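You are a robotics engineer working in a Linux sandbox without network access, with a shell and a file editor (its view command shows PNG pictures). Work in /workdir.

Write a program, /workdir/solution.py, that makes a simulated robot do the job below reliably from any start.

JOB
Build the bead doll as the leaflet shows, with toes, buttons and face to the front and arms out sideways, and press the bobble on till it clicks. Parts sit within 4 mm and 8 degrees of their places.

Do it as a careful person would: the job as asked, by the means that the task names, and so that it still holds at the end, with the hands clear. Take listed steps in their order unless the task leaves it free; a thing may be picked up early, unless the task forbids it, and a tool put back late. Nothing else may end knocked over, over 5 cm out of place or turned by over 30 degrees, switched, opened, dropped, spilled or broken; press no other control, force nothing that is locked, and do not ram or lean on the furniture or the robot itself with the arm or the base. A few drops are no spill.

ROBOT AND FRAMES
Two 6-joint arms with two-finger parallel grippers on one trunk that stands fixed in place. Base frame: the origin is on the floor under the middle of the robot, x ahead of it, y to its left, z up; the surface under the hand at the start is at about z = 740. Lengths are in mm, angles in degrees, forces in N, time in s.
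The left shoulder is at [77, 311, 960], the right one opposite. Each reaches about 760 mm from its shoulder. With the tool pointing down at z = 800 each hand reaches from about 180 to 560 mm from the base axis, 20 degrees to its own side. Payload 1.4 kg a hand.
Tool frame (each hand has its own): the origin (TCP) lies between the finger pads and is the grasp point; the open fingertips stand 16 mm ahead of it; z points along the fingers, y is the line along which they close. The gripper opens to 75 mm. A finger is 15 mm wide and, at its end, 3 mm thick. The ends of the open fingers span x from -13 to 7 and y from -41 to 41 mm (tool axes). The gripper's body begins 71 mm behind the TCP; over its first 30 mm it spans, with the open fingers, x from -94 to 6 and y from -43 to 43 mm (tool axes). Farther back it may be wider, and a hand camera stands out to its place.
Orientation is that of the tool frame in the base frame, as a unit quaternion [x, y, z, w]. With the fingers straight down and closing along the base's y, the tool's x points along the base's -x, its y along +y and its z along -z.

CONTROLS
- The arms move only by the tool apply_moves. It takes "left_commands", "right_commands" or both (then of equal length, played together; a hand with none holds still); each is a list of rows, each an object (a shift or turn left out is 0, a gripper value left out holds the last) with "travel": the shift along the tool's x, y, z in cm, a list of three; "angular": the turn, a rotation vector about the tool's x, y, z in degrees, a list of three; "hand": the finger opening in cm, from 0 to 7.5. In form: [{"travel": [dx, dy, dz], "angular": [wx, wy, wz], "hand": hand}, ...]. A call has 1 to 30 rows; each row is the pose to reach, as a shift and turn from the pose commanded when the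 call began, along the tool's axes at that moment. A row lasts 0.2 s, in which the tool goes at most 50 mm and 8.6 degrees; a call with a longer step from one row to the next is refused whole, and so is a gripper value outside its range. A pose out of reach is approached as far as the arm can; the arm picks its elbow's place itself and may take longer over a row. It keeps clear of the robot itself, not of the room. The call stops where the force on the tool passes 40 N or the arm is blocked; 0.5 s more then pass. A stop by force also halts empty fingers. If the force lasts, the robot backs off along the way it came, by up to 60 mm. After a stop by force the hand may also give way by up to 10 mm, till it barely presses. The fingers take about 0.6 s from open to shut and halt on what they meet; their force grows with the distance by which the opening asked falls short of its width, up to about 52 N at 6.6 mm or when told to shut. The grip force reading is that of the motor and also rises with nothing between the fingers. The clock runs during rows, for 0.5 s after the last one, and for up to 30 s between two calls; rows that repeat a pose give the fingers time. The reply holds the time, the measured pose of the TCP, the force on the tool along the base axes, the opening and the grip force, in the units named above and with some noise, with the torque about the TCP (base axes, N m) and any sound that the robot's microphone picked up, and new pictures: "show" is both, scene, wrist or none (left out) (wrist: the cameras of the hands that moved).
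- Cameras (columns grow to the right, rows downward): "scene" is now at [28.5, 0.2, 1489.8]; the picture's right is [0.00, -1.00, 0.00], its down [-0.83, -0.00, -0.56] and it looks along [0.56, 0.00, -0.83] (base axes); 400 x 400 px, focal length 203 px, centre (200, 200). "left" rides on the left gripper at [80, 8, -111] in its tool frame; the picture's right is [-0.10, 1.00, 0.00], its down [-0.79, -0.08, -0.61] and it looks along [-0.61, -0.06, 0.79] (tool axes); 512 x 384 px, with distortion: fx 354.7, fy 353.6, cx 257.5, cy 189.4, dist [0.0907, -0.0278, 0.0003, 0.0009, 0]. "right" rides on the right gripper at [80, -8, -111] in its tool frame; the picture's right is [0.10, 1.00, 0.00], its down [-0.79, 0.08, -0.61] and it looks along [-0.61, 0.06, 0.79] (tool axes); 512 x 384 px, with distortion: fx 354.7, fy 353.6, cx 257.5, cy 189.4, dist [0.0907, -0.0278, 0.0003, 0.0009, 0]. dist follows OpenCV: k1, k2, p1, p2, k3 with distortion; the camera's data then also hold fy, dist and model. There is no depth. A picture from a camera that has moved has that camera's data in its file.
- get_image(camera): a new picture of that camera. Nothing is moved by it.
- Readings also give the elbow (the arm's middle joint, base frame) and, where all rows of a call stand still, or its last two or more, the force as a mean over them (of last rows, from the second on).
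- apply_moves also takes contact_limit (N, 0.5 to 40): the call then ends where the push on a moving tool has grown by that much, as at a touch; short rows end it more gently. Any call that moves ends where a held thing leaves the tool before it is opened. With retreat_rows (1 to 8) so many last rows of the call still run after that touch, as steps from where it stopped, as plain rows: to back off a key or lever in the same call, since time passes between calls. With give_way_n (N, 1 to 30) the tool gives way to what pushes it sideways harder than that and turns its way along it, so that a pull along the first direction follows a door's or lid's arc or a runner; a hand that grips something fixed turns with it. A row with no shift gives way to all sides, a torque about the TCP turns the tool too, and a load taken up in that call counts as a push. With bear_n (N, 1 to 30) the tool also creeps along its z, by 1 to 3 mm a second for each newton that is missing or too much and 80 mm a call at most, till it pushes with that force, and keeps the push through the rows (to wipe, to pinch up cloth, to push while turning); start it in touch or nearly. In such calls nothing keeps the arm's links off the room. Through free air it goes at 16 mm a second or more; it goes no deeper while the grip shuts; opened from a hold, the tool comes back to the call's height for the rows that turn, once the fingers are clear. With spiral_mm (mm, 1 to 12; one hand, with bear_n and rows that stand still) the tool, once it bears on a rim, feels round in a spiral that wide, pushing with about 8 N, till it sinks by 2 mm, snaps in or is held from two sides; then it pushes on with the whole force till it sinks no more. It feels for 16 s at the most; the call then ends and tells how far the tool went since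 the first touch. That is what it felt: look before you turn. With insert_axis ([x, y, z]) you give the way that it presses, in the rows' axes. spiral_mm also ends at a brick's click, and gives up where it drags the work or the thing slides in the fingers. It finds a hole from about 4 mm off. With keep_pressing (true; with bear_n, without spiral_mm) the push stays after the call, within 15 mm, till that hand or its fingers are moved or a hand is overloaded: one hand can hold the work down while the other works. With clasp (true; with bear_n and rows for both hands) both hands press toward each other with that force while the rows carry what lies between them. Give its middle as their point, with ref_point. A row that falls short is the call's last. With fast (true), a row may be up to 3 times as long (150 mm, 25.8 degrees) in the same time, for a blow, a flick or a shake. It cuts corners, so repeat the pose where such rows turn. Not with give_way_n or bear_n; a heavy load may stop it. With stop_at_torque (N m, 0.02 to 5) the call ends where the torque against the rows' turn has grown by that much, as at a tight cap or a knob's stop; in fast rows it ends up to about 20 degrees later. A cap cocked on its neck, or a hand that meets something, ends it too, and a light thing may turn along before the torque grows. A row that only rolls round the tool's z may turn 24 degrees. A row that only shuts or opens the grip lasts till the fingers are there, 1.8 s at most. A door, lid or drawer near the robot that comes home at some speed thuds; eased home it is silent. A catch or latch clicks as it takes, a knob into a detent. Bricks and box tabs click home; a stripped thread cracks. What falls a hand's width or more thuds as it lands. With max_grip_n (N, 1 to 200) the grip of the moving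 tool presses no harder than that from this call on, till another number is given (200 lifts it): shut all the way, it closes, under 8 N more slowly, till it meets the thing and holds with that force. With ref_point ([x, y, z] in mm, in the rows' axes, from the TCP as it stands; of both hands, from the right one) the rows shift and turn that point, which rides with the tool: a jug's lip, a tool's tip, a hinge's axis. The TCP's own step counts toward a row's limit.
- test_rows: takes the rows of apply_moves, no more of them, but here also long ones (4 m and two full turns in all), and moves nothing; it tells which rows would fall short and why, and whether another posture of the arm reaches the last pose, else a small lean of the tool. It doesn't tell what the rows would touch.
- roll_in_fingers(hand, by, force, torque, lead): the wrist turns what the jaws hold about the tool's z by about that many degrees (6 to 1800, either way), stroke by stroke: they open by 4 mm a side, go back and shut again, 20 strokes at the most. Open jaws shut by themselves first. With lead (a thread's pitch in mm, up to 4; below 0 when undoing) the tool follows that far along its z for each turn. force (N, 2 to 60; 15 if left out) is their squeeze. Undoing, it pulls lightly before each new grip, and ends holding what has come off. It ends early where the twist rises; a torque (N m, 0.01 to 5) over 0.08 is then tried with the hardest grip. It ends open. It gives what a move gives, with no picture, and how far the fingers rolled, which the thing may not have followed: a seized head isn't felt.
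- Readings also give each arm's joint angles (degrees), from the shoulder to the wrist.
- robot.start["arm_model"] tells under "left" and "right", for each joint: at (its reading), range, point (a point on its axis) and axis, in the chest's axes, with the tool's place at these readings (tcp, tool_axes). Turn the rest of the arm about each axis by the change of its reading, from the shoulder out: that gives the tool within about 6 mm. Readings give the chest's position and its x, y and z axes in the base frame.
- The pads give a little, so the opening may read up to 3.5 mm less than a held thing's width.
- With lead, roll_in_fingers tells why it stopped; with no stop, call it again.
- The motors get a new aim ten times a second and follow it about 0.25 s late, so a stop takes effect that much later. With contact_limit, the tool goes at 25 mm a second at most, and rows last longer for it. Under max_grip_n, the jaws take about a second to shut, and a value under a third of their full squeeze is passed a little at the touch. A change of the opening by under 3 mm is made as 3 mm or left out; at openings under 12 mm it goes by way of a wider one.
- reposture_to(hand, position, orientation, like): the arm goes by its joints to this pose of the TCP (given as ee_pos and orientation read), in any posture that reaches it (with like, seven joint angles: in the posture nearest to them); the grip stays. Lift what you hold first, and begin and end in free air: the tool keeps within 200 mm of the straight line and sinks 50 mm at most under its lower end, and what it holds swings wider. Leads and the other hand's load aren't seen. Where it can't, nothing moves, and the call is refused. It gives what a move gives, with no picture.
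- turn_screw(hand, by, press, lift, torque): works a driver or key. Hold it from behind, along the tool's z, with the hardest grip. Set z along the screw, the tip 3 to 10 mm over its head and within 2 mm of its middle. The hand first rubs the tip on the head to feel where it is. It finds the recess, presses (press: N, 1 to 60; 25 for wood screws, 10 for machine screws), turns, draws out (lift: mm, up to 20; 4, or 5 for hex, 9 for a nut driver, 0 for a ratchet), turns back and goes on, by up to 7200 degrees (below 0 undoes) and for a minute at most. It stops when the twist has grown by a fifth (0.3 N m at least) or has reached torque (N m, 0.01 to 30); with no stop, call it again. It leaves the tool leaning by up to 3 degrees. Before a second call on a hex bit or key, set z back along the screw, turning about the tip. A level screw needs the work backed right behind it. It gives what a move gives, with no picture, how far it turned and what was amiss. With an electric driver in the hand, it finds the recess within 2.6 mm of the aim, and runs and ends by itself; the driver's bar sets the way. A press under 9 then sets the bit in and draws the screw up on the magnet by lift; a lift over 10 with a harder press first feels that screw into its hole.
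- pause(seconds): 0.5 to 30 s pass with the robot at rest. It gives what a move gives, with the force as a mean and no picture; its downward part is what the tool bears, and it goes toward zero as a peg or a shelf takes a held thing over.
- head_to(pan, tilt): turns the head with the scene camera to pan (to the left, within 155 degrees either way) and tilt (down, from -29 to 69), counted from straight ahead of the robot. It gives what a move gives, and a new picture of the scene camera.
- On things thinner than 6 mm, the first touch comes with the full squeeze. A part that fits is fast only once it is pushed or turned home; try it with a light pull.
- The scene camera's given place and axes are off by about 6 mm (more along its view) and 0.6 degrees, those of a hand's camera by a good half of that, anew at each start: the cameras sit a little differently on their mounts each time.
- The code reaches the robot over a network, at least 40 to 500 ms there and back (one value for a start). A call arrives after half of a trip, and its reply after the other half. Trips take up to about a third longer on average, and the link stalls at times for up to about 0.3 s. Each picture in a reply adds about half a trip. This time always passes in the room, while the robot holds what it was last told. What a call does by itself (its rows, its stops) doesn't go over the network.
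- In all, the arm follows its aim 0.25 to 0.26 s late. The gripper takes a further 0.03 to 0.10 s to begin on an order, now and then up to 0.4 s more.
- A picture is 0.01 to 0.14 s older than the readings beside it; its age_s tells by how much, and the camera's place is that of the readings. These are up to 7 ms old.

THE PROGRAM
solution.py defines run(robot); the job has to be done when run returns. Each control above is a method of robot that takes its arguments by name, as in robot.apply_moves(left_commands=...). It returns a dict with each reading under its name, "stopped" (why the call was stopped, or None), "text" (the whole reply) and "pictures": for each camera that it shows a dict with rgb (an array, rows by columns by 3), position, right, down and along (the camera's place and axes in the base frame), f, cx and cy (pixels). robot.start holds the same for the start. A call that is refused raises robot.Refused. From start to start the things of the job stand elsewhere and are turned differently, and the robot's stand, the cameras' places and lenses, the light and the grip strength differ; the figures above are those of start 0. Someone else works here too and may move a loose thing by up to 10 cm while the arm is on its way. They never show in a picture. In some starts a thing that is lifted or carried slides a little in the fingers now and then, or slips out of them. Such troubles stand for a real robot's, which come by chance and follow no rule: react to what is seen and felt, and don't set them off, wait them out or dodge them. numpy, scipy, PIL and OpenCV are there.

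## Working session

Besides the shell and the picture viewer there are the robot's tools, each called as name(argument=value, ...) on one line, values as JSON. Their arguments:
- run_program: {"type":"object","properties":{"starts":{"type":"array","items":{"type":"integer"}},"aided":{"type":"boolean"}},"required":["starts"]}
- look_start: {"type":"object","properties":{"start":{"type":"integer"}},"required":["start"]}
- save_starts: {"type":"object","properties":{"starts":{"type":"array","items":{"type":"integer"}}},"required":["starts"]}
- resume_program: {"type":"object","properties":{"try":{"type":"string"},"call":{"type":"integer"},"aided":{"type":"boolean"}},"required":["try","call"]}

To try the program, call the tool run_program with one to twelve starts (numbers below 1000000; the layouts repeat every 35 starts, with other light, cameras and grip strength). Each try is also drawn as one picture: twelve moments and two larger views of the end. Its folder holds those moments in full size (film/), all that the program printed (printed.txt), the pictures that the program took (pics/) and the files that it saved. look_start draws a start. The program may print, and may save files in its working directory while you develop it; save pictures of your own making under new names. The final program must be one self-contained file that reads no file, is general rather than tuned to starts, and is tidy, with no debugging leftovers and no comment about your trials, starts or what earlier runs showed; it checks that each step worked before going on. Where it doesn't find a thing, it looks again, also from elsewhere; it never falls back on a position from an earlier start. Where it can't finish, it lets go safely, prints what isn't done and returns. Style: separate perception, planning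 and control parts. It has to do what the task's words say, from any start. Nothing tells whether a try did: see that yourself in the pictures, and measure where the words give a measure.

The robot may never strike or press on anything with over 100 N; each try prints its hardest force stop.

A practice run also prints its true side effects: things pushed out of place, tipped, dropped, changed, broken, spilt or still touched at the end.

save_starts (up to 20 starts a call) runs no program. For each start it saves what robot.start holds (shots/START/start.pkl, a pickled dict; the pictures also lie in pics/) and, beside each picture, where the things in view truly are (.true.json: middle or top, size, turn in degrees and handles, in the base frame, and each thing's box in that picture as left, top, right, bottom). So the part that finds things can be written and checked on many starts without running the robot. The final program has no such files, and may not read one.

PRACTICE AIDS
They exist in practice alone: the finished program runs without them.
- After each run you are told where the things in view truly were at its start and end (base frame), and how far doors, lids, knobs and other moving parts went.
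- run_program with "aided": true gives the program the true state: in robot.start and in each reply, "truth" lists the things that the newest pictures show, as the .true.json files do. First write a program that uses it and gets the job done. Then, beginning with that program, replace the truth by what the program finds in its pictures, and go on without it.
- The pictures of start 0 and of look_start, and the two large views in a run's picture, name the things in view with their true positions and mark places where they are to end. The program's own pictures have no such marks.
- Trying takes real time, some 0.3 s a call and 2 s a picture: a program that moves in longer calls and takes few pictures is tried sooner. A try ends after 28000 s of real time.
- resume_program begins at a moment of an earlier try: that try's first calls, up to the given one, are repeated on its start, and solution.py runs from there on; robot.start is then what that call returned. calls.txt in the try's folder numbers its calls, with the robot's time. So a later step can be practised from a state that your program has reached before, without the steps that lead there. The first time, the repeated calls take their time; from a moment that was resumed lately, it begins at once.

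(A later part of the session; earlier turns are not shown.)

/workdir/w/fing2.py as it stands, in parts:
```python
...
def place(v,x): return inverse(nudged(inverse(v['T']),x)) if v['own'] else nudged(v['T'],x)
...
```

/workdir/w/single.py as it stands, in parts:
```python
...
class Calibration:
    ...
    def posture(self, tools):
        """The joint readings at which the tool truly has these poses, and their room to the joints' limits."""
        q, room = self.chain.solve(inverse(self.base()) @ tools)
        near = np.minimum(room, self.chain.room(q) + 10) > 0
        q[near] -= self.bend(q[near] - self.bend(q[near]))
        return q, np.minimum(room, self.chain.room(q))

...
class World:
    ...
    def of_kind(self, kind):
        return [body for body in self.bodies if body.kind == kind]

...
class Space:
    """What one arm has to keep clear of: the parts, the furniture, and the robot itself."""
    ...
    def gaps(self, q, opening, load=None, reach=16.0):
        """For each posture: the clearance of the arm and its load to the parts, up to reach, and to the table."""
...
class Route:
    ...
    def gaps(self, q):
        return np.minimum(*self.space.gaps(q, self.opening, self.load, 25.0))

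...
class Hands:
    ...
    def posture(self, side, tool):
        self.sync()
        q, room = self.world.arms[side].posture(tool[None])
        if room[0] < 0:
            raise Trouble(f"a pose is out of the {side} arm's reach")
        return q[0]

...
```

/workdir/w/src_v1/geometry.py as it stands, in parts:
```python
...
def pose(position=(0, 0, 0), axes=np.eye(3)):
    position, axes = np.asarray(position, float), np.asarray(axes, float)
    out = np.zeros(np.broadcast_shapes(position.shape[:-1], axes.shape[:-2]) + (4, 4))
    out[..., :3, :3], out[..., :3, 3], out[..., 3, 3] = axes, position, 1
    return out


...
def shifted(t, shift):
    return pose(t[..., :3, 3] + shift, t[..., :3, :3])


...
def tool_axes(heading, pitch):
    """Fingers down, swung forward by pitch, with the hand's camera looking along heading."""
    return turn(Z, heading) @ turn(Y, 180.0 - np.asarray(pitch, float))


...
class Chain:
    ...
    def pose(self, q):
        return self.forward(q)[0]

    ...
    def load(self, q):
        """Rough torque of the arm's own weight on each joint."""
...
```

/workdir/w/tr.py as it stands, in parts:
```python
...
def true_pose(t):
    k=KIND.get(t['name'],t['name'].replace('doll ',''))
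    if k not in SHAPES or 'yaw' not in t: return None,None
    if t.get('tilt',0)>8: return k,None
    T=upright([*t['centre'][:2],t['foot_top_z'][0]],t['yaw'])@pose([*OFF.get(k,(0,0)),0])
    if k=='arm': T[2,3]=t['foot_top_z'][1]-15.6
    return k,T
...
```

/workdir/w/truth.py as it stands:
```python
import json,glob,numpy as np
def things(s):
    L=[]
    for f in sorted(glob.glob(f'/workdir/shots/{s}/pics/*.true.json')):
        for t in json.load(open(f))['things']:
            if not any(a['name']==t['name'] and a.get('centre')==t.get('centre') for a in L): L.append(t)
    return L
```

```bash
cd /workdir; export OMP_NUM_THREADS=1 OPENBLAS_NUM_THREADS=1; cat > w/t4.py <<'E'
import sys; sys.path.insert(0,'/workdir/w')
from armdbg import *
B=dev.U(open('/workdir/runs/027_start14/state_172_stocking.pkl','rb')).load(); W=B.world
b=max(W.of_kind('stocking'),key=lambda b:b.place[0,3]); print(b.place[:3,3],[(o.kind,o.place[:2,3].round()) for o in W.bodies if o.place[0,3]>560])
sp=Space(W,'left',[b],B.hands.parking['right'])
for z in (24,30):
 for p in (45,50,55,60,65,70,75,80):
  for h in (-30,-20,-10,0,10):
    T=pose(b.place[:3,3]+Z*z,tool_axes(h,p))@pose(-PAD)
    q,room=W.arms['left'].posture(np.array([T,shifted(T,Z*43)])); 
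    if room.min()>-3: print(z,p,h,room,[v.round(1) for v in sp.gaps(q,22)],q[0])
print(W.arms['left'].chain.low,W.arms['left'].chain.high)
E
python w/t4.py; sed -n '/^class Chain/,$p' src/geometry.py | grep -v '^$'; python - <<'E'
import sys; sys.path.insert(0,'/workdir/w')
from tr import *
import numpy as np
for n in range(35):
    try: L=things(n)
    except Exception as e: print(n,'?'); continue
    far=[(true_pose(t)[0],*np.round(t['centre'][:2]).astype(int).tolist()) for t in L if true_pose(t)[0] and (min(np.hypot(t['centre'][0]-77,abs(t['centre'][1])-311),999)>600 or t['centre'][0]<215)]
    if far: print(n,far)
E
```

```text
[756.5 209.8 740.1] [('rest', array([624., -77.])), ('wig', array([612., 293.])), ('arm', array([635., -54.])), ('stocking', array([756., 210.])), ('skirt', array([645., 133.])), ('arm', array([ 612., -100.]))]
24 60 -20 [11.3 12.3] [array([-24.6,   0.1]), array([-14.,  29.])] [ 4.7 82.4 36.7  4.9 77.5 -4.2]
24 60 -10 [15.5 16.4] [array([ 0.2, 16. ]), array([-14.,  29.])] [ 6.9 80.5 40.9  1.7 88.2  2.1]
24 60 0 [14.1 15.1] [array([16., 16.]), array([-14.,  29.])] [ 9.2 81.1 39.6  2.8 98.9  8.3]
24 60 10 [6.1 7.3] [array([11.3, 15.6]), array([-14.,  29.])] [ 11.3  84.7  31.6   8.6 109.4  14.8]
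24 65 -30 [13.1 15.3] [array([-25.2, -15.4]), array([-27.6,  15.4])] [ 2.2 83.3 38.6 -0.9 65.6 -9. ]
24 65 -20 [21.9 23.7] [array([-23.8, -10.9]), array([-27.6,  15.4])] [ 4.5 79.4 47.3 -7.8 76.7 -3.1]
24 65 -10 [25.  26.8] [array([-0.9,  8.3]), array([-27.6,  15.4])] [  6.9  78.   50.5 -10.3  88.    2.3]
24 65 0 [24.  25.8] [array([16., 16.]), array([-27.6,  15.4])] [ 9.4 78.4 49.5 -9.5 99.4  7.7]
24 65 10 [18.4 20.3] [array([ 5.5, 14.4]), array([-27.6,  15.4])] [ 11.7  80.9  43.9  -4.9 110.6  13.3]
24 70 -30 [21.1 24. ] [array([-18.9, -24.6]), array([-41.,   2.])] [  1.7  81.7  46.6 -12.6  64.2  -6.9]
24 70 -20 [28.4 31. ] [array([-13.1, -19.6]), array([-41.,   2.])] [  4.2  78.6  53.8 -18.5  75.9  -1.9]
24 70 -10 [31.2 33.7] [array([2.3, 3.3]), array([-41.,   2.])] [  6.8  77.4  56.6 -20.9  87.9   2.6]
24 70 0 [30.3 32.8] [array([16., 16.]), array([-41.,   2.])] [  9.5  77.8  55.7 -20.1  99.9   7. ]
24 70 10 [25.4 28.1] [array([ 4. , 13.7]), array([-41.,   2.])] [ 12.1  79.8  50.9 -16.  111.7  11.7]
24 75 -30 [25.8 29.6] [array([-17.3, -23.8]), array([-54.2, -11.2])] [  1.3  81.9  51.3 -23.   63.   -4.5]
24 75 -20 [32.5 35.9] [array([-12., -22.]), array([-54.2, -11.2])] [  4.   79.1  57.9 -28.3  75.2  -0.7]
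24 75 -10 [35.1 38.4] [array([9.1, 1.2]), array([-54.2, -11.2])] [  6.8  78.   60.6 -30.4  87.7   2.8]
24 75 0 [34.2 37.6] [array([16., 16.]), array([-54.2, -11.2])] [  9.7  78.4  59.7 -29.7 100.3   6.2]
24 75 10 [29.7 33.3] [array([ 8.3, 13.9]), array([-54.2, -11.2])] [ 12.4  80.2  55.2 -26.  112.7   9.9]
24 80 -30 [28.1 32.9] [array([-12. , -23.9]), array([-66.9, -23.9])] [  1.   83.4  53.6 -32.4  62.1  -2. ]
24 80 -20 [34.6 39. ] [array([ -5.5, -20. ]), array([-66.9, -23.9])] [  3.8  80.7  60.1 -37.2  74.7   0.7]
24 80 -10 [37.2 41.4] [array([13.2,  1.1]), array([-66.9, -23.9])] [  6.8  79.7  62.7 -39.2  87.6   3.1]
24 80 0 [36.4 40.6] [array([14.9, 16. ]), array([-66.9, -23.9])] [  9.8  80.   61.9 -38.5 100.6   5.5]
24 80 10 [32.  36.4] [array([ 7.4, 12.7]), array([-66.9, -23.9])] [ 12.7  81.8  57.5 -35.1 113.4   8. ]
30 60 -20 [11.6 12.1] [array([-23.6,   5.7]), array([-8., 35.])] [ 4.7 81.5 37.1  5.4 77.5 -4.2]
30 60 -10 [15.8 16.2] [array([ 0.6, 16. ]), array([-8., 35.])] [ 6.9 79.6 41.3  2.2 88.2  2.1]
30 60 0 [14.5 14.9] [array([16., 16.]), array([-8., 35.])] [ 9.2 80.2 39.9  3.3 98.9  8.3]
30 60 10 [6.6 7. ] [array([11.3, 16. ]), array([-8., 35.])] [ 11.3  83.8  32.1   9.  109.4  14.8]
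30 65 -30 [13.7 15.3] [array([-19.4,  -9.5]), array([-21.6,  21.4])] [ 2.2 82.3 39.1 -0.5 65.6 -9. ]
30 65 -20 [22.3 23.7] [array([-24.5,  -6.4]), array([-21.6,  21.4])] [ 4.5 78.5 47.8 -7.3 76.7 -3.1]
30 65 -10 [25.4 26.8] [array([-0.4, 11.6]), array([-21.6,  21.4])] [ 6.9 77.1 50.9 -9.8 88.   2.3]
30 65 0 [24.4 25.8] [array([16., 16.]), array([-21.6,  21.4])] [ 9.4 77.5 49.9 -9.  99.4  7.7]
30 65 10 [18.9 20.4] [array([ 8.3, 14.9]), array([-21.6,  21.4])] [ 11.7  80.   44.3  -4.5 110.6  13.3]
30 70 -30 [21.7 24.2] [array([-19. , -20.2]), array([-35.,   8.])] [  1.7  80.7  47.2 -12.3  64.2  -6.9]
30 70 -20 [28.9 31.2] [array([-19.1, -15.7]), array([-35.,   8.])] [  4.2  77.6  54.4 -18.1  75.9  -1.9]
30 70 -10 [31.7 33.9] [array([0.1, 5.6]), array([-35.,   8.])] [  6.8  76.4  57.1 -20.4  87.9   2.6]
30 70 0 [30.8 33. ] [array([16., 16.]), array([-35.,   8.])] [  9.5  76.8  56.2 -19.6  99.9   7. ]
30 70 10 [25.9 28.3] [array([ 5.7, 13.8]), array([-35.,   8.])] [ 12.1  78.9  51.4 -15.6 111.7  11.7]
30 75 -30 [26.5 29.9] [array([-18.6, -23.8]), array([-48.2,  -5.2])] [  1.3  80.9  52.  -22.7  63.   -4.5]
30 75 -20 [33.1 36.2] [array([-12. , -20.6]), array([-48.2,  -5.2])] [  4.   78.1  58.6 -27.9  75.2  -0.7]
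30 75 -10 [35.7 38.7] [array([6.5, 1.8]), array([-48.2,  -5.2])] [  6.8  77.   61.2 -30.   87.7   2.8]
30 75 0 [34.8 37.9] [array([16., 16.]), array([-48.2,  -5.2])] [  9.7  77.4  60.3 -29.3 100.3   6.2]
30 75 10 [30.4 33.6] [array([ 8.4, 13.9]), array([-48.2,  -5.2])] [ 12.4  79.2  55.8 -25.7 112.7   9.9]
30 80 -30 [29.  33.3] [array([-11.4, -23.6]), array([-60.9, -17.9])] [  1.   82.3  54.5 -32.1  62.1  -2. ]
30 80 -20 [35.4 39.4] [array([ -6.9, -19.5]), array([-60.9, -17.9])] [  3.8  79.6  60.9 -36.9  74.7   0.7]
30 80 -10 [38.  41.8] [array([11. ,  1.7]), array([-60.9, -17.9])] [  6.8  78.6  63.5 -38.8  87.6   3.1]
30 80 0 [37.1 41. ] [array([16., 16.]), array([-60.9, -17.9])] [  9.8  78.9  62.6 -38.2 100.6   5.5]
30 80 10 [32.7 36.9] [array([ 9.1, 13. ]), array([-60.9, -17.9])] [ 12.7  80.7  58.2 -34.8 113.4   8. ]
[-148.  -88.    2.  -88.    2. -118.] [173. 118. 175.  88. 178. 118.]
class Chain:
    """Kinematics of one arm, for many postures at once."""
    JOINTS = [0, 1, 3, 4, 5, 6]
    MASSES = np.array([1.3, 1.0, 0.45, 0.4, 0.7])
    def __init__(self, start, side):
        model = start["arm_model"][side]
        chest = pose(start["chest position"], np.transpose(start["chest axes"]))
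        self.home = np.array(model["at"])[self.JOINTS]
        self.low, self.high = np.array(model["range"])[self.JOINTS].T
        self.points = apply(chest, np.array(model["point"])[self.JOINTS])
        self.axes = unit(np.array(model["axis"])[self.JOINTS] @ chest[:3, :3].T)
        self.tool = chest @ pose(model["tcp"], rotation(rotation_vector(np.transpose(model["tool_axes"]))))
        self.base = self.points[0]
        self.wrist = self.points[5] + self.axes[5] * ((self.points[4] - self.points[5]) @ self.axes[5])
    def forward(self, q):
        """The tool's pose, and a point on each joint's axis and its direction."""
        q = np.asarray(q, float)
        frame, points, axes = np.eye(4), [], []
        for i, (point, axis) in enumerate(zip(self.points, self.axes)):
            r = turn(axis, q[..., i] - self.home[i])
            frame = frame @ pose(point - r @ point, r)
            points.append(frame[..., :3, :3] @ point + frame[..., :3, 3])
            axes.append(frame[..., :3, :3] @ axis)
        return frame @ self.tool, np.stack(points, -2), np.stack(axes, -2)
    def pose(self, q):
        return self.forward(q)[0]
    def jacobian(self, q, point=None):
        """Shift of a point that rides with the tool, and turn of the tool, for a degree of each joint."""
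        tool, points, axes = self.forward(q)
        point = tool[:3, 3] if point is None else point
        return np.vstack([np.radians(np.cross(axes, point - points)).T, axes.T])
    def load(self, q):
        """Rough torque of the arm's own weight on each joint."""
        tool, points, axes = self.forward(q)
        centres = np.concatenate([(points[..., 1:3, :] + points[..., 2:4, :]) / 2, points[..., 4:, :],
                                  apply(tool, np.array([[-45.0, 0, -85]]))], -2)
        carried = np.triu(np.tile(self.MASSES, (6, 1)), -1)
        moments = carried @ centres - carried.sum(1)[:, None] * points
        return 0.00981 * (axes[..., 1] * moments[..., 0] - axes[..., 0] * moments[..., 1])
    def solve(self, tool):
        """Joint angles for tool poses, and by how many degrees the elbow is from being stretched out."""
        yaw_axis, pitch_axis, swing_axis, roll_axis = self.axes[[0, 1, 4, 5]]
        motion = tool @ inverse(self.tool)
        wrist = motion[..., :3, :3] @ self.wrist + motion[..., :3, 3]
        yaw = signed_angle(self.wrist - self.base, wrist - self.base, yaw_axis)
        back = turn(yaw_axis, -yaw)
        rest = back @ motion[..., :3, :3]
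        pointing = rest @ roll_axis
        sense = np.sign(np.cross(swing_axis, roll_axis) @ pitch_axis)
        swing = sense * np.degrees(np.arcsin(np.clip(pointing @ pitch_axis, -1, 1)) - np.arcsin(roll_axis @ pitch_axis))
        pitch = signed_angle(roll_axis, pointing, pitch_axis)
        before_roll = turn(pitch_axis, pitch) @ turn(swing_axis, swing)
        roll = signed_angle(swing_axis, (np.swapaxes(before_roll, -1, -2) @ rest) @ swing_axis, roll_axis)
        reach = ((back @ (wrist - self.base)[..., None])[..., 0] + self.base - self.points[1]
                 - turn(pitch_axis, pitch) @ (self.wrist - self.points[3]))
        upper, fore = self.points[2] - self.points[1], self.points[3] - self.points[2]
        cosine = ((reach ** 2).sum(-1) - upper @ upper - fore @ fore) / (2 * np.linalg.norm(upper) * np.linalg.norm(fore))
        bend = np.degrees(np.arccos(np.clip(cosine, -1, 1)))
        elbow = bend - signed_angle(upper, fore, pitch_axis)
        shoulder = signed_angle(upper + turn(pitch_axis, elbow) @ fore, reach, pitch_axis)
        q = self.home + np.stack([yaw, shoulder, elbow, pitch - shoulder - elbow, swing, roll], -1)
        middle = (self.low + self.high) / 2
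        return middle + wrap(q - middle), np.where(np.abs(cosine) < 1, bend - 12, -90.0)
    def room(self, q):
        """By how many degrees the joints keep off their limits."""
        return np.minimum(q - self.low, self.high - q).min(-1)
0 [('arm', 623, -46)]
1 [('arm', 653, 1)]
2 [('wig', 185, 253)]
3 [('skirt', 683, 222), ('arm', 634, -80), ('arm', 615, -16)]
4 [('flounce', 617, 9)]
5 [('arm', 652, 19)]
6 [('head', 204, 114)]
7 [('ruff', 193, 178), ('hat', 613, 19)]
8 [('arm', 649, 82), ('hat', 655, -24)]
10 [('sash', 209, -3)]
11 [('arm', 659, -56), ('arm', 647, 10)]
14 [('arm', 639, -49)]
15 [('shoe', 203, 369), ('skirt', 204, 96), ('ruff', 214, 276)]
17 [('shoe', 718, 278), ('arm', 615, 8), ('arm', 638, 71), ('rest', 626, 39)]
18 [('hat', 615, 14)]
23 [('arm', 626, 19), ('arm', 635, 85)]
24 [('head', 194, 130)]
25 [('shoe', 716, 272), ('arm', 688, 18), ('arm', 705, 83)]
26 [('hat', 650, -21)]
27 [('hat', 633, -15)]
28 [('arm', 643, -41), ('head', 635, 84)]
29 [('arm', 694, -6), ('arm', 633, 22), ('ruff', 208, 130)]
30 [('arm', 643, 19)]
32 [('skirt', 182, 271)]
33 [('shoe', 205, 66), ('skirt', 176, 360), ('ruff', 198, 190)]
34 [('sash', 687, 313), ('arm', 648, 46)]
```

```bash
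cd /workdir; cat w/tr.py | head -30; python - <<'E'
import sys; sys.path.insert(0,'/workdir/w')
from tr import *
import numpy as np, collections
for n in range(35):
    L=things(n); c=collections.Counter(true_pose(t)[0] for t in L)
    from shapes import KINDS
    miss={k:KINDS[k].count-c[k] for k in KINDS if KINDS[k].count>c[k]}
    print(n,miss,end='; ')
print([t['centre'] for t in things(14) if 'stock' in t['name']])
E
ls runs | tr '\n' ' '
```

```text
import sys; sys.path.insert(0,'/workdir/src'); sys.path.insert(0,'/workdir/w')
from world import *
from truth import things
import pickle,time
np.set_printoptions(precision=2,suppress=True,linewidth=200)
KIND={'doll plinth':'plinth','doll shoe':'shoe','striped doll stocking':'stocking','hat bobble':'bobble','arm rest':'rest'}
OFF={'shoe':(0,9.5),'arm':(-8.5,0)}
def true_pose(t):
    k=KIND.get(t['name'],t['name'].replace('doll ',''))
    if k not in SHAPES or 'yaw' not in t: return None,None
    if t.get('tilt',0)>8: return k,None
    T=upright([*t['centre'][:2],t['foot_top_z'][0]],t['yaw'])@pose([*OFF.get(k,(0,0)),0])
    if k=='arm': T[2,3]=t['foot_top_z'][1]-15.6
    return k,T
def load(run):
    d=pickle.load(open(f'/workdir/runs/{run}/log.pkl','rb')); n=int(run.split('start')[1])%35
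    if isinstance(d,tuple): st,log=d
    else:
        st=pickle.load(open(f'/workdir/shots/{n}/start.pkl','rb')); log=[]
        from control import Arm
        class R: start=st
        A={s:Arm(R,s) for s in SIDES}
        for (t0,a),(t1,b) in zip(d,d[1:]):
            if t0=='pause':
                s=list(b['pictures'])[0]; A[s].read(a); log.append((s,A[s].q.copy(),75.,b['pictures'][s],b['truth']))
    L=things(n)
    for l in log:
        for t in (l[4] or []):
            if 'size' in t and not any(a['name']==t['name'] and np.linalg.norm(np.array(a['centre'])-t['centre'])<25 for a in L if 'centre' in a): L.append(t)
    return st,log,L
0 {'stocking': 1, 'rest': 1}; 1 {'rest': 1}; 2 {'rest': 1}; 3 {'rest': 1}; 4 {'rest': 1}; 5 {'rest': 1}; 6 {'rest': 1}; 7 {'rest': 1}; 8 {'rest': 1}; 9 {'rest': 1}; 10 {'rest': 1}; 11 {'rest': 1}; 12 {'rest': 1}; 13 {'rest': 1}; 14 {'stocking': 1}; 15 {'rest': 1}; 16 {'sash': 1, 'ruff': 1, 'stocking': 1}; 17 {'stocking': 1}; 18 {'rest': 1}; 19 {'rest': 1}; 20 {'rest': 1}; 21 {'arm': 1}; 22 {'rest': 1}; 23 {'rest': 1}; 24 {'rest': 1}; 25 {'stocking': 1, 'rest': 1}; 26 {'rest': 1}; 27 {'rest': 1}; 28 {'shoe': 1}; 29 {'rest': 1}; 30 {'rest': 1}; 31 {'rest': 1}; 32 {'rest': 1}; 33 {'sash': 1, 'stocking': 2}; 34 {'stocking': 1, 'rest': 1, 'arm': 1}; [[441.0, -115.0, 758.0]]
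002_start1 004_start0 005_start33 006_start0 007_start0 008_start33 008_start6 009_start0 009_start2 010_start0 010_start2 011_start0 012_start1 012_start2 012_start33 012_start9 013_start42 013_start46 013_start49 013_start53 013_start55 013_start58 013_start61 013_start66 014_start2 015_start2 016_start2 017_start2 018_start2 019_start10 019_start12 019_start2 020_start2 021_start2 022_start2 023_start10 024_start23 025_start1 025_start20 025_start31 025_start33 025_start7 025_start9 026_start1 026_start20 026_start8 027_start14 027_start16 027_start23 027_start25 027_start28 027_start3 027_start31 027_start33 027_start7 027_start9 
```

View /workdir/runs/027_start14/film.png

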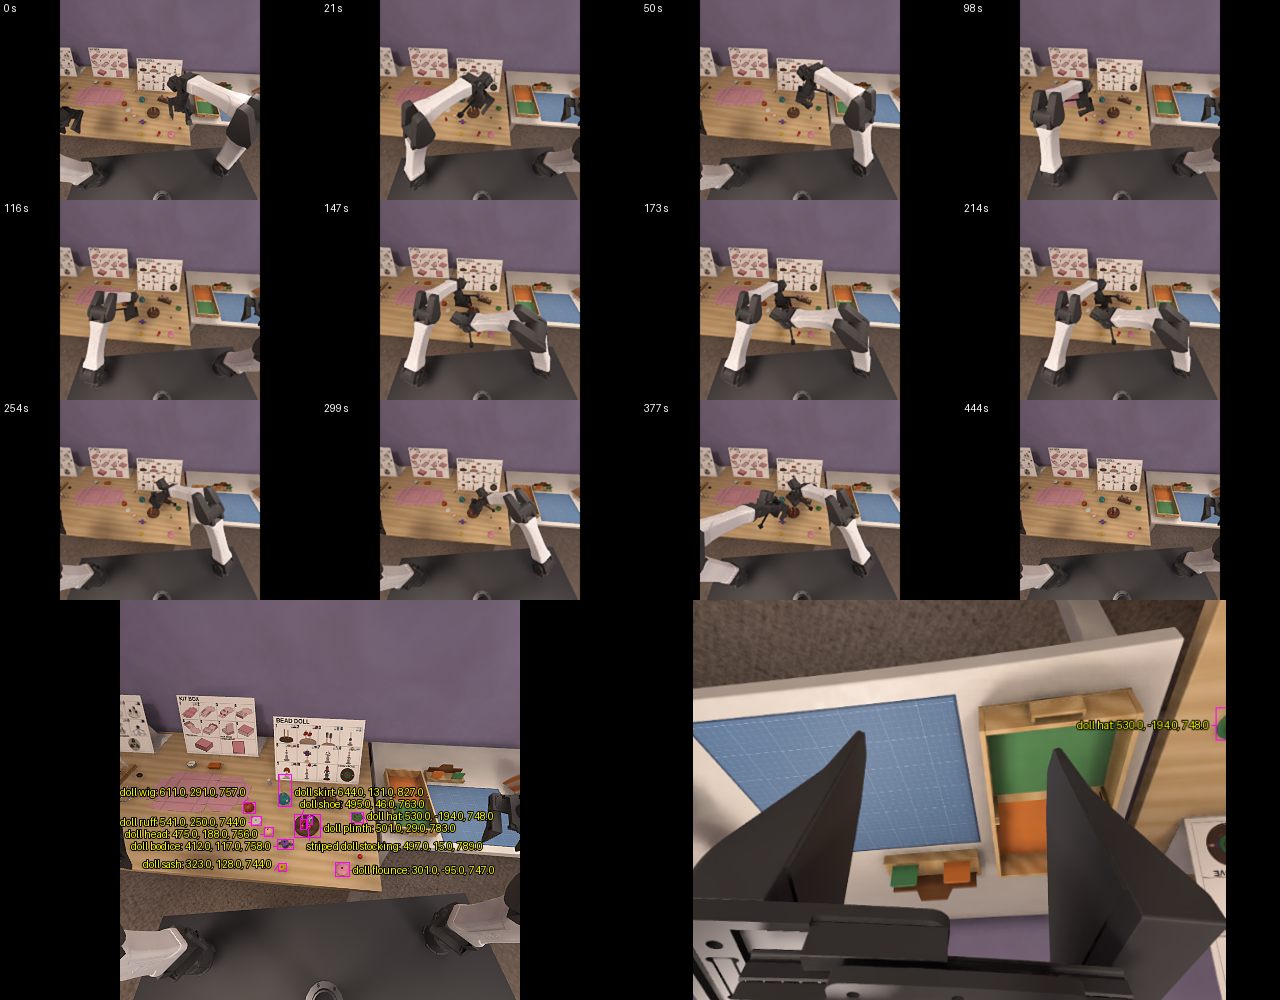

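```bash
cd /workdir; wc -l src/*.py; ls w runs | head -100; cat solution.py
```

```text
   174 src/control.py
   241 src/doll.py
   171 src/geometry.py
   151 src/hands.py
   407 src/job.py
   500 src/planning.py
   354 src/scene.py
   222 src/shapes.py
   226 src/vision.py
   248 src/world.py
  2694 total
runs:
002_start1
004_start0
005_start33
006_start0
007_start0
008_start33
008_start6
009_start0
009_start2
010_start0
010_start2
011_start0
012_start1
012_start2
012_start33
012_start9
013_start42
013_start46
013_start49
013_start53
013_start55
013_start58
013_start61
013_start66
014_start2
015_start2
016_start2
017_start2
018_start2
019_start10
019_start12
019_start2
020_start2
021_start2
022_start2
023_start10
024_start23
025_start1
025_start20
025_start31
025_start33
025_start7
025_start9
026_start1
026_start20
026_start8
027_start14
027_start16
027_start23
027_start25
027_start28
027_start3
027_start31
027_start33
027_start7
027_start9

w:
V.pkl
V2.pkl
__pycache__
a.png
apart.pkl
armdbg.py
armdbg2.py
armlay.py
b.png
base.py
body.npz
body.py
body2.py
boot.py
build.py
cand.py
col.py
colstats.pkl
crops.py
crops2.py
d1.py
d2.py
dev.py
drag.py
drag2.py
ds.py
ed.py
f1.txt
f2.txt
fake.py
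fing.pkl
fing.py
fing2.py
kerr.py
kerr2.py
kin.py
lay.py
lay2.py
lg.sh
maps.py
mon.sh
import sys; sys.path.insert(0,'/workdir/w'); import dev
def run(robot): dev.run(robot, {})
```

```bash
cd /workdir; cat src/geometry.py src/shapes.py
```

```text
import numpy as np
from scipy.spatial.transform import Rotation
# ---- begin
# ======================================================================================
# Geometry: poses are 4 x 4 matrices, lengths in mm, angles in degrees
# ======================================================================================
X, Y, Z = np.eye(3)
SIDES = ("left", "right")


def opposite(side):
    return SIDES[side == SIDES[0]]


def unit(v):
    return v / np.linalg.norm(v, axis=-1, keepdims=True)


def wrap(angle):
    return (angle + 180.0) % 360.0 - 180.0


def skew(v):
    return np.cross(np.eye(3), np.asarray(v, float)[..., None, :])


def turn(axis, angle):
    """Rotation matrices about one unit axis."""
    k = skew(axis)
    a = np.radians(angle)[..., None, None]
    return np.eye(3) + np.sin(a) * k + (1 - np.cos(a)) * (k @ k)


def rotation(vector):
    return Rotation.from_rotvec(np.array(vector, float), degrees=True).as_matrix()


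def rotation_vector(matrix):
    return Rotation.from_matrix(matrix).as_rotvec(degrees=True)


def pose(position=(0, 0, 0), axes=np.eye(3)):
    position, axes = np.asarray(position, float), np.asarray(axes, float)
    out = np.zeros(np.broadcast_shapes(position.shape[:-1], axes.shape[:-2]) + (4, 4))
    out[..., :3, :3], out[..., :3, 3], out[..., 3, 3] = axes, position, 1
    return out


def inverse(t):
    axes = np.swapaxes(t[..., :3, :3], -1, -2)
    return pose(-(axes @ t[..., :3, 3:])[..., 0], axes)


def apply(t, points):
    return points @ np.swapaxes(t[..., :3, :3], -1, -2) + t[..., None, :3, 3]


def shifted(t, shift):
    return pose(t[..., :3, 3] + shift, t[..., :3, :3])


def nudged(t, step):
    """The pose after a shift and a turn, both along its own axes."""
    return t @ pose(step[..., :3], rotation(step[..., 3:]))


def step_between(a, b):
    """The inverse of nudged."""
    d = inverse(a) @ b
    return np.concatenate([d[..., :3, 3], rotation_vector(d[..., :3, :3])], -1)


def upright(position, yaw=0.0):
    return pose(position, turn(Z, yaw))


def yaw_of(t):
    return np.degrees(np.arctan2(t[..., 1, 0] - t[..., 0, 1], t[..., 0, 0] + t[..., 1, 1]))


def tilt_of(t):
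    return np.degrees(np.arccos(np.clip(t[..., 2, 2], -1, 1)))


def bearing(v):
    return np.degrees(np.arctan2(v[..., 1], v[..., 0]))


def tool_axes(heading, pitch):
    """Fingers down, swung forward by pitch, with the hand's camera looking along heading."""
    return turn(Z, heading) @ turn(Y, 180.0 - np.asarray(pitch, float))


def signed_angle(a, b, axis):
    return np.degrees(np.arctan2(np.cross(a, b) @ axis, (a * b).sum(-1) - (a @ axis) * (b @ axis)))


class Chain:
    """Kinematics of one arm, for many postures at once."""

    JOINTS = [0, 1, 3, 4, 5, 6]
    MASSES = np.array([1.3, 1.0, 0.45, 0.4, 0.7])

    def __init__(self, start, side):
        model = start["arm_model"][side]
        chest = pose(start["chest position"], np.transpose(start["chest axes"]))
        self.home = np.array(model["at"])[self.JOINTS]
        self.low, self.high = np.array(model["range"])[self.JOINTS].T
        self.points = apply(chest, np.array(model["point"])[self.JOINTS])
        self.axes = unit(np.array(model["axis"])[self.JOINTS] @ chest[:3, :3].T)
        self.tool = chest @ pose(model["tcp"], rotation(rotation_vector(np.transpose(model["tool_axes"]))))
        self.base = self.points[0]
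        self.wrist = self.points[5] + self.axes[5] * ((self.points[4] - self.points[5]) @ self.axes[5])

    def forward(self, q):
        """The tool's pose, and a point on each joint's axis and its direction."""
        q = np.asarray(q, float)
        frame, points, axes = np.eye(4), [], []
        for i, (point, axis) in enumerate(zip(self.points, self.axes)):
            r = turn(axis, q[..., i] - self.home[i])
            frame = frame @ pose(point - r @ point, r)
            points.append(frame[..., :3, :3] @ point + frame[..., :3, 3])
            axes.append(frame[..., :3, :3] @ axis)
        return frame @ self.tool, np.stack(points, -2), np.stack(axes, -2)

    def pose(self, q):
        return self.forward(q)[0]

    def jacobian(self, q, point=None):
        """Shift of a point that rides with the tool, and turn of the tool, for a degree of each joint."""
        tool, points, axes = self.forward(q)
        point = tool[:3, 3] if point is None else point
        return np.vstack([np.radians(np.cross(axes, point - points)).T, axes.T])

    def load(self, q):
        """Rough torque of the arm's own weight on each joint."""
        tool, points, axes = self.forward(q)
        centres = np.concatenate([(points[..., 1:3, :] + points[..., 2:4, :]) / 2, points[..., 4:, :],
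                                  apply(tool, np.array([[-45.0, 0, -85]]))], -2)
        carried = np.triu(np.tile(self.MASSES, (6, 1)), -1)
        moments = carried @ centres - carried.sum(1)[:, None] * points
        return 0.00981 * (axes[..., 1] * moments[..., 0] - axes[..., 0] * moments[..., 1])

    def solve(self, tool):
        """Joint angles for tool poses, and by how many degrees the elbow is from being stretched out."""
        yaw_axis, pitch_axis, swing_axis, roll_axis = self.axes[[0, 1, 4, 5]]
        motion = tool @ inverse(self.tool)
        wrist = motion[..., :3, :3] @ self.wrist + motion[..., :3, 3]
        yaw = signed_angle(self.wrist - self.base, wrist - self.base, yaw_axis)
        back = turn(yaw_axis, -yaw)
        rest = back @ motion[..., :3, :3]
        pointing = rest @ roll_axis
        sense = np.sign(np.cross(swing_axis, roll_axis) @ pitch_axis)
        swing = sense * np.degrees(np.arcsin(np.clip(pointing @ pitch_axis, -1, 1)) - np.arcsin(roll_axis @ pitch_axis))
        pitch = signed_angle(roll_axis, pointing, pitch_axis)
        before_roll = turn(pitch_axis, pitch) @ turn(swing_axis, swing)
        roll = signed_angle(swing_axis, (np.swapaxes(before_roll, -1, -2) @ rest) @ swing_axis, roll_axis)
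        reach = ((back @ (wrist - self.base)[..., None])[..., 0] + self.base - self.points[1]
                 - turn(pitch_axis, pitch) @ (self.wrist - self.points[3]))
        upper, fore = self.points[2] - self.points[1], self.points[3] - self.points[2]
        cosine = ((reach ** 2).sum(-1) - upper @ upper - fore @ fore) / (2 * np.linalg.norm(upper) * np.linalg.norm(fore))
        bend = np.degrees(np.arccos(np.clip(cosine, -1, 1)))
        elbow = bend - signed_angle(upper, fore, pitch_axis)
        shoulder = signed_angle(upper + turn(pitch_axis, elbow) @ fore, reach, pitch_axis)
        q = self.home + np.stack([yaw, shoulder, elbow, pitch - shoulder - elbow, swing, roll], -1)
        middle = (self.low + self.high) / 2
        return middle + wrap(q - middle), np.where(np.abs(cosine) < 1, bend - 12, -90.0)

    def room(self, q):
        """By how many degrees the joints keep off their limits."""
        return np.minimum(q - self.low, self.high - q).min(-1)
from geometry import *
from functools import lru_cache
from collections import namedtuple
from scipy.spatial import ConvexHull
# ---- begin
# ======================================================================================
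# Shapes: every part is a few convex solids. Its hole runs along z and its front faces -y.
# ======================================================================================
TABLE = 740.0

# A paint is given against the table top, by how magenta, how warm and how bright it is (see log_colour),
# followed by the spread of each. Rivals are paints that are easily mistaken for it.
PAINTS = {
    "red": (0.5, 0.28, -0.6, 0.15, 0.13, 0.5), "auburn": (0.16, 0.32, -0.6, 0.075, 0.12, 0.45),
    "walnut": (0.08, -0.045, -0.85, 0.035, 0.085, 0.35), "white": (0.05, -0.14, 0.2, 0.028, 0.05, 0.45),
    "pink": (0.34, -0.05, 0.0, 0.095, 0.075, 0.42), "purple": (0.51, -0.36, -0.35, 0.125, 0.09, 0.45),
    "skin": (0.066, 0.025, 0.0, 0.025, 0.05, 0.38), "green": (-0.32, -0.28, -0.45, 0.12, 0.075, 0.45),
    "teal": (-0.27, -0.65, -0.45, 0.12, 0.17, 0.45), "yellow": (-0.36, 0.42, -0.2, 0.14, 0.15, 0.42),
    "beech": (-0.007, 0.05, -0.25, 0.04, 0.055, 0.4), "black": (0.04, -0.28, -1.4, 0.06, 0.14, 0.5),
    "hole": (0.1, -0.2, -1.5, 0.6, 0.6, 0.65), "rose": (0.3, 0.04, -0.2, 0.14, 0.1, 0.5),
    "limb": (0.066, 0.025, -0.1, 0.028, 0.05, 0.38), "hollow": (0.1, -0.2, -1.5, 0.6, 0.6, 0.65),
    "table": (0.0, 0.0, 0.0, 0.021, 0.04, 0.32),
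}
RIVALS = {"purple": "pink", "pink": "purple", "red": "pink", "limb": "walnut"}
PAINT_NAMES = list(PAINTS)
PAINT_TABLE = np.array(list(PAINTS.values()), np.float32)
BEVELS = unit(np.array([d for d in np.ndindex(3, 3, 3) if d != (1, 1, 1)]) - 1.0)


class Solid:
    """A convex solid of one paint. A mark is a small spot that shows which way a part faces."""

    def __init__(self, paint, corners, mark=False):
        self.paint, self.corners, self.mark = PAINT_NAMES.index(paint), np.asarray(corners, float), mark
        self.planes = np.unique(np.round(ConvexHull(self.corners).equations, 4), axis=0).astype(np.float32)
        self.centre = (self.corners.min(0) + self.corners.max(0)) / 2
        self.radius = np.linalg.norm(self.corners - self.centre, axis=1).max()

    def hit(self, origin, rays):
        """Distance along each ray to the solid, infinite where it misses."""
        found = np.full(len(rays), np.inf)
        offset = self.centre - origin
        near = np.flatnonzero(offset @ offset - (rays @ offset) ** 2 < self.radius ** 2)
        if len(near):
            slope = rays[near].astype(np.float32) @ self.planes[:, :3].T
            depth = -(self.planes[:, :3] @ origin + self.planes[:, 3]).astype(np.float32)
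            with np.errstate(divide="ignore", invalid="ignore"):
                crossing = depth / slope
            enter = np.where(slope < 0, crossing, 0).max(1)
            found[near] = np.where(enter < np.where(slope >= 0, crossing, np.inf).min(1), enter, np.inf)
        return found

    def skin(self, spacing):
        """Points strewn over the surface."""
        low, high = self.corners.min(0), self.corners.max(0)
        grid = np.stack(np.meshgrid(*[np.linspace(a, b, int((b - a) / spacing) + 2) for a, b in zip(low, high)]), -1)
        grid = grid.reshape(-1, 3)
        height = grid @ self.planes[:, :3].T + self.planes[:, 3]
        gap = height.max(1)
        points = (grid - gap[:, None] * self.planes[height.argmax(1), :3])[np.abs(gap) < 0.6 * spacing]
        return np.vstack([self.corners, points])


def lathe(profile, at=(0, 0, 0), sides=32, arc=None):
    a = np.radians(np.linspace(0, 360, sides, endpoint=False) if arc is None else np.linspace(*arc, sides))
    return np.vstack([np.c_[r * np.cos(a), r * np.sin(a), np.full(sides, z)] for r, z in profile]) + at


def ball(radius, at, low=-0.99, high=0.99, sides=24, rings=11):
    a = np.linspace(np.arcsin(low), np.arcsin(high), rings)
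    return lathe(zip(np.cos(a), np.sin(a)), sides=sides) * radius + at


def block(low, high):
    return np.array([np.where(pick, high, low) for pick in np.ndindex(2, 2, 2)], float)


def peg(radius, foot, top, x=0.0):
    return Solid("beech", lathe([(radius, foot), (radius, top - 3.5), (0.7, top)], (x, 0, 0), 16))


def hole(height, radius=3.4, x=0.0):
    return Solid("hole", lathe([(radius, height - 0.15), (radius, height + 0.15)], (x, 0, 0), 16))


def limb(a, b, radius):
    return Solid("limb", np.vstack([ball(radius, end, sides=12, rings=7) for end in (a, b)]))


def spot(paint, size, radius, angle, height):
    """A mark on a round part, at an angle from its front."""
    return Solid(paint, apply(upright((0, 0, height), angle), ball(size, (0, -radius, 0), sides=10, rings=5)), True)


def part_shapes():
    both = (-1, 1)
    petals = np.radians(np.arange(30, 390, 60))
    return {
        "plinth": [Solid("walnut", lathe([(54.8, 0), (54.8, 8.1)], sides=48)),
                   Solid("walnut", lathe([(50.1, 8.1), (50.1, 14.4), (48.7, 15.2)], sides=48)),
                   *[peg(2.9, 15.2, 85, 15 * s) for s in both]],
        "rest": [Solid("walnut", block((-64.3, -24.4, 0), (64.3, 24.4, 9))),
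                 *[Solid("beech", lathe([(4.45, 9), (4.45, 51.4)], (26 * s, 0, 0), 16)) for s in both],
                 *[peg(2.6, 51.4, 65, 26 * s) for s in both]],
        "shoe": [Solid("red", lathe([(10.2, 0), (10.2, 12.7), (8.7, 14.1)])),
                 Solid("red", ball((9.5, 12.2, 7.4), (0, -17.5, 3.8), low=-0.5)), hole(14.1, 3.6),
                 spot("yellow", (2.8, 2.8, 1.5), 18.4, 0, 11.7)],
        "stocking": [Solid("white", lathe([(9, 0), (9, 34.4), (8.4, 35)], sides=24)), hole(35), hole(0),
                     *[Solid("black", lathe([(9.1, z), (9.1, z + 3.4)], sides=24)) for z in (3.3, 11.3, 19.3, 27.3)]],
        "skirt": [Solid("teal", lathe([(28.75, 0), (28.75, 11.3), (19.9, 39), (16.7, 39.9)])), peg(2.9, 39.9, 175),
                  Solid("white", lathe([(29.05, 3.2), (29.05, 7.2)])),
                  *[spot("white", (2, 1.2, 2), 24.9 - 1.1 * np.cos(a), face + 11.3 * np.sin(a), 24 + 4.9 * np.cos(a))
                    for a in petals for face in (0, 180)]],
        "flounce": [Solid("pink", lathe([(24.85, 0), (24.85, 7.5), (15.2, 14.3), (11.4, 14.6)])), hole(14.6, 4)],
        "sash": [Solid("yellow", lathe([(14.2, 0), (14.2, 6.8), (12.7, 8.2)])), hole(8.2)],
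        "bodice": [Solid("purple", lathe([(13.1, 0), (15.25, 14.6), (15.4, 32.3), (12.7, 35.2)])),
                   Solid("purple", block((-31, -4.45, 13.8), (31, 4.45, 19.3))), hole(35.2),
                   *[peg(2.6, 19.3, 34.1, 27 * s) for s in both],
                   *[spot("white", 2.1, r, 0, z) for r, z in ((14, 8.8), (15, 17.7), (15, 26.6))]],
        "arm": [Solid("purple", ball(9.6, (0, 0, 7.4), -0.77, 0.77)), hole(14.8, 3.2), hole(0, 3.2),
                limb((11.1, 0, 5.3), (16.5, 0, -6.5), 4.2), limb((16.5, 0, -6.5), (20.5, 0, -30.8), 4.2),
                Solid("limb", ball(5.3, (20.6, 0, -32.5), sides=16, rings=7))],
        "ruff": [Solid("white", lathe([(18.9, 0), (20.6, 4.7), (19.2, 6.9)])), hole(6.9)],
        "head": [Solid("skin", ball(19, (0, 0, 15.8), -0.83, 0.84, 32, 13)), hole(31.7),
                 *[spot("black", (1.7, 1.3, 2.2), 18.4, 19 * s, 17.2) for s in both],
                 *[spot("rose", 1.9, 18.3, 32 * s, 12) for s in both], spot("red", (3, 1.2, 1.3), 17.6, 0, 9.3)],
        "wig": [Solid("auburn", lathe([(22.4, 18.2), (18.9, 27), (11.8, 33.3)])),
                Solid("auburn", lathe([(24, 0), (22.4, 18.2)], sides=22, arc=(-24, 204))), hole(33.3),
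                Solid("hollow", block((-18.5, -10.3, -0.3), (18.5, -9.6, 18))),
                *[Solid("auburn", ball((2.7, 2.7, 9.6), (20.4 * s, -11.7, 9.1), sides=12, rings=7)) for s in both]],
        "hat": [Solid("green", lathe([(27, 0), (27, 1.8), (14.5, 4)])),
                Solid("green", lathe([(14.5, 1.8), (14.5, 13.3), (12.4, 15.5)])),
                Solid("yellow", lathe([(15.1, 2), (15.1, 7.5)])), hole(15.5)],
        "bobble": [Solid("red", ball(9.7, (0, 0, 8.5), -0.875, 0.995, 32, 13))],
    }


SHAPES = part_shapes()

# How many there are of each kind, the paints of its bulk, and the turn after which it looks the same again
# (0: any). Kinds that are easily told apart come first.
Kind = namedtuple("Kind", "count paints period")
KINDS = {
    "skirt": Kind(1, ("teal",), 180), "hat": Kind(1, ("green", "yellow"), 0), "wig": Kind(1, ("auburn",), 360),
    "bodice": Kind(1, ("purple",), 360), "plinth": Kind(1, ("walnut",), 180), "flounce": Kind(1, ("pink",), 0),
    "sash": Kind(1, ("yellow",), 0), "shoe": Kind(2, ("red",), 360), "bobble": Kind(1, ("red",), 0),
    "ruff": Kind(1, ("white",), 0), "stocking": Kind(2, ("white", "black"), 0), "head": Kind(1, ("skin",), 360),
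    "rest": Kind(1, ("walnut",), 180), "arm": Kind(2, ("purple", "limb"), 360),
}
MARKED = ("plinth", "skirt", "bodice", "head", "wig")
SHAPED = ("wig", "bodice", "shoe", "rest", "arm")
YAWS = np.arange(0.0, 360.0, 4.0)
POST = 51.4


@lru_cache(None)
def bulk(kind):
    return [solid for solid in SHAPES[kind] if PAINT_NAMES[solid.paint] in KINDS[kind].paints and not solid.mark]


@lru_cache(None)
def plain(kind):
    """What can be fitted of a part while it is not known which way it faces."""
    return bulk(kind) if kind in ("plinth", "skirt") else [solid for solid in SHAPES[kind] if not solid.mark]


@lru_cache(None)
def middle_of(kind):
    return np.average([solid.centre for solid in bulk(kind)], axis=0,
                      weights=[ConvexHull(solid.corners).volume for solid in bulk(kind)])


@lru_cache(None)
def attitudes(kind):
    """The poses in which a part rests on a table at the origin, the usual one first."""
    found = [pose(Z * POST * (kind == "arm"))]
    if kind in ("plinth", "rest", "bobble"):
        return found
    planes = ConvexHull(np.vstack([solid.corners for solid in SHAPES[kind] if not solid.mark])).equations
    heights = -(planes[:, :3] @ middle_of(kind) + planes[:, 3])
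    feet = middle_of(kind) + heights[:, None] * planes[:, :3]
    stable = (feet @ planes[:, :3].T + planes[:, 3]).max(1) < 0.1
    for plane in planes[stable][np.argsort(heights[stable])]:
        ups = np.array([place[2, :3] for place in found])
        if kind in SHAPED:
            apart = np.arccos(np.clip(ups @ -plane[:3], -1, 1))
        else:
            apart = np.abs(np.arccos(ups[:, 2]) - np.arccos(np.clip(-plane[2], -1, 1)))
        if apart.min() > 0.75 and -plane[3] < 50:
            axes = Rotation.align_vectors([Z], [-plane[:3]])[0].as_matrix()
            found.append(pose(-plane[3] * Z - axes @ middle_of(kind) * [1, 1, 0], axes))
    return found


@lru_cache(None)
def skin_points(kind):
    spacing = 7.0 if kind in ("plinth", "rest") else 3.5
    points = np.vstack([solid.skin(spacing if solid.radius > 45 else 3.5) for solid in SHAPES[kind] if not solid.mark])
    return points[np.sort(np.unique(np.round(points / 3.0), axis=0, return_index=True)[1])]


# The hand, in the tool's frame. A finger is given by sections: z, x from, x to, y from, y to.
OPEN = 75.0
FINGER = ((15.7, -6.0, 5.8, 0.0, 2.9), (-11.1, -29.5, 5.8, 0.75, 7.2), (-62.0, -76.0, 6.2, 4.15, 27.3))
CAMERA_BOX = {"left": (87.0, 8.0, -120.0), "right": (87.0, -8.0, -120.0)}


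def finger_corners(lower, upper):
    return np.array([(x, y, section[0]) for section in (lower, upper) for x in section[1:3] for y in section[3:]])


@lru_cache(64)
def finger_shape(opening):
    return [Solid("black", (finger_corners(*FINGER[i:i + 2]) + Y * opening / 2) * [1, sign, 1])
            for sign in (-1, 1) for i in (0, 1)]


@lru_cache(64)
def palm_shape(opening):
    half = opening / 2 + 28
    return [Solid("black", block((-97, -half, -84), (9, half, -66))),
            Solid("black", lathe([(30, -200), (30, -84)], (-44, 0, 0), 12))]
```

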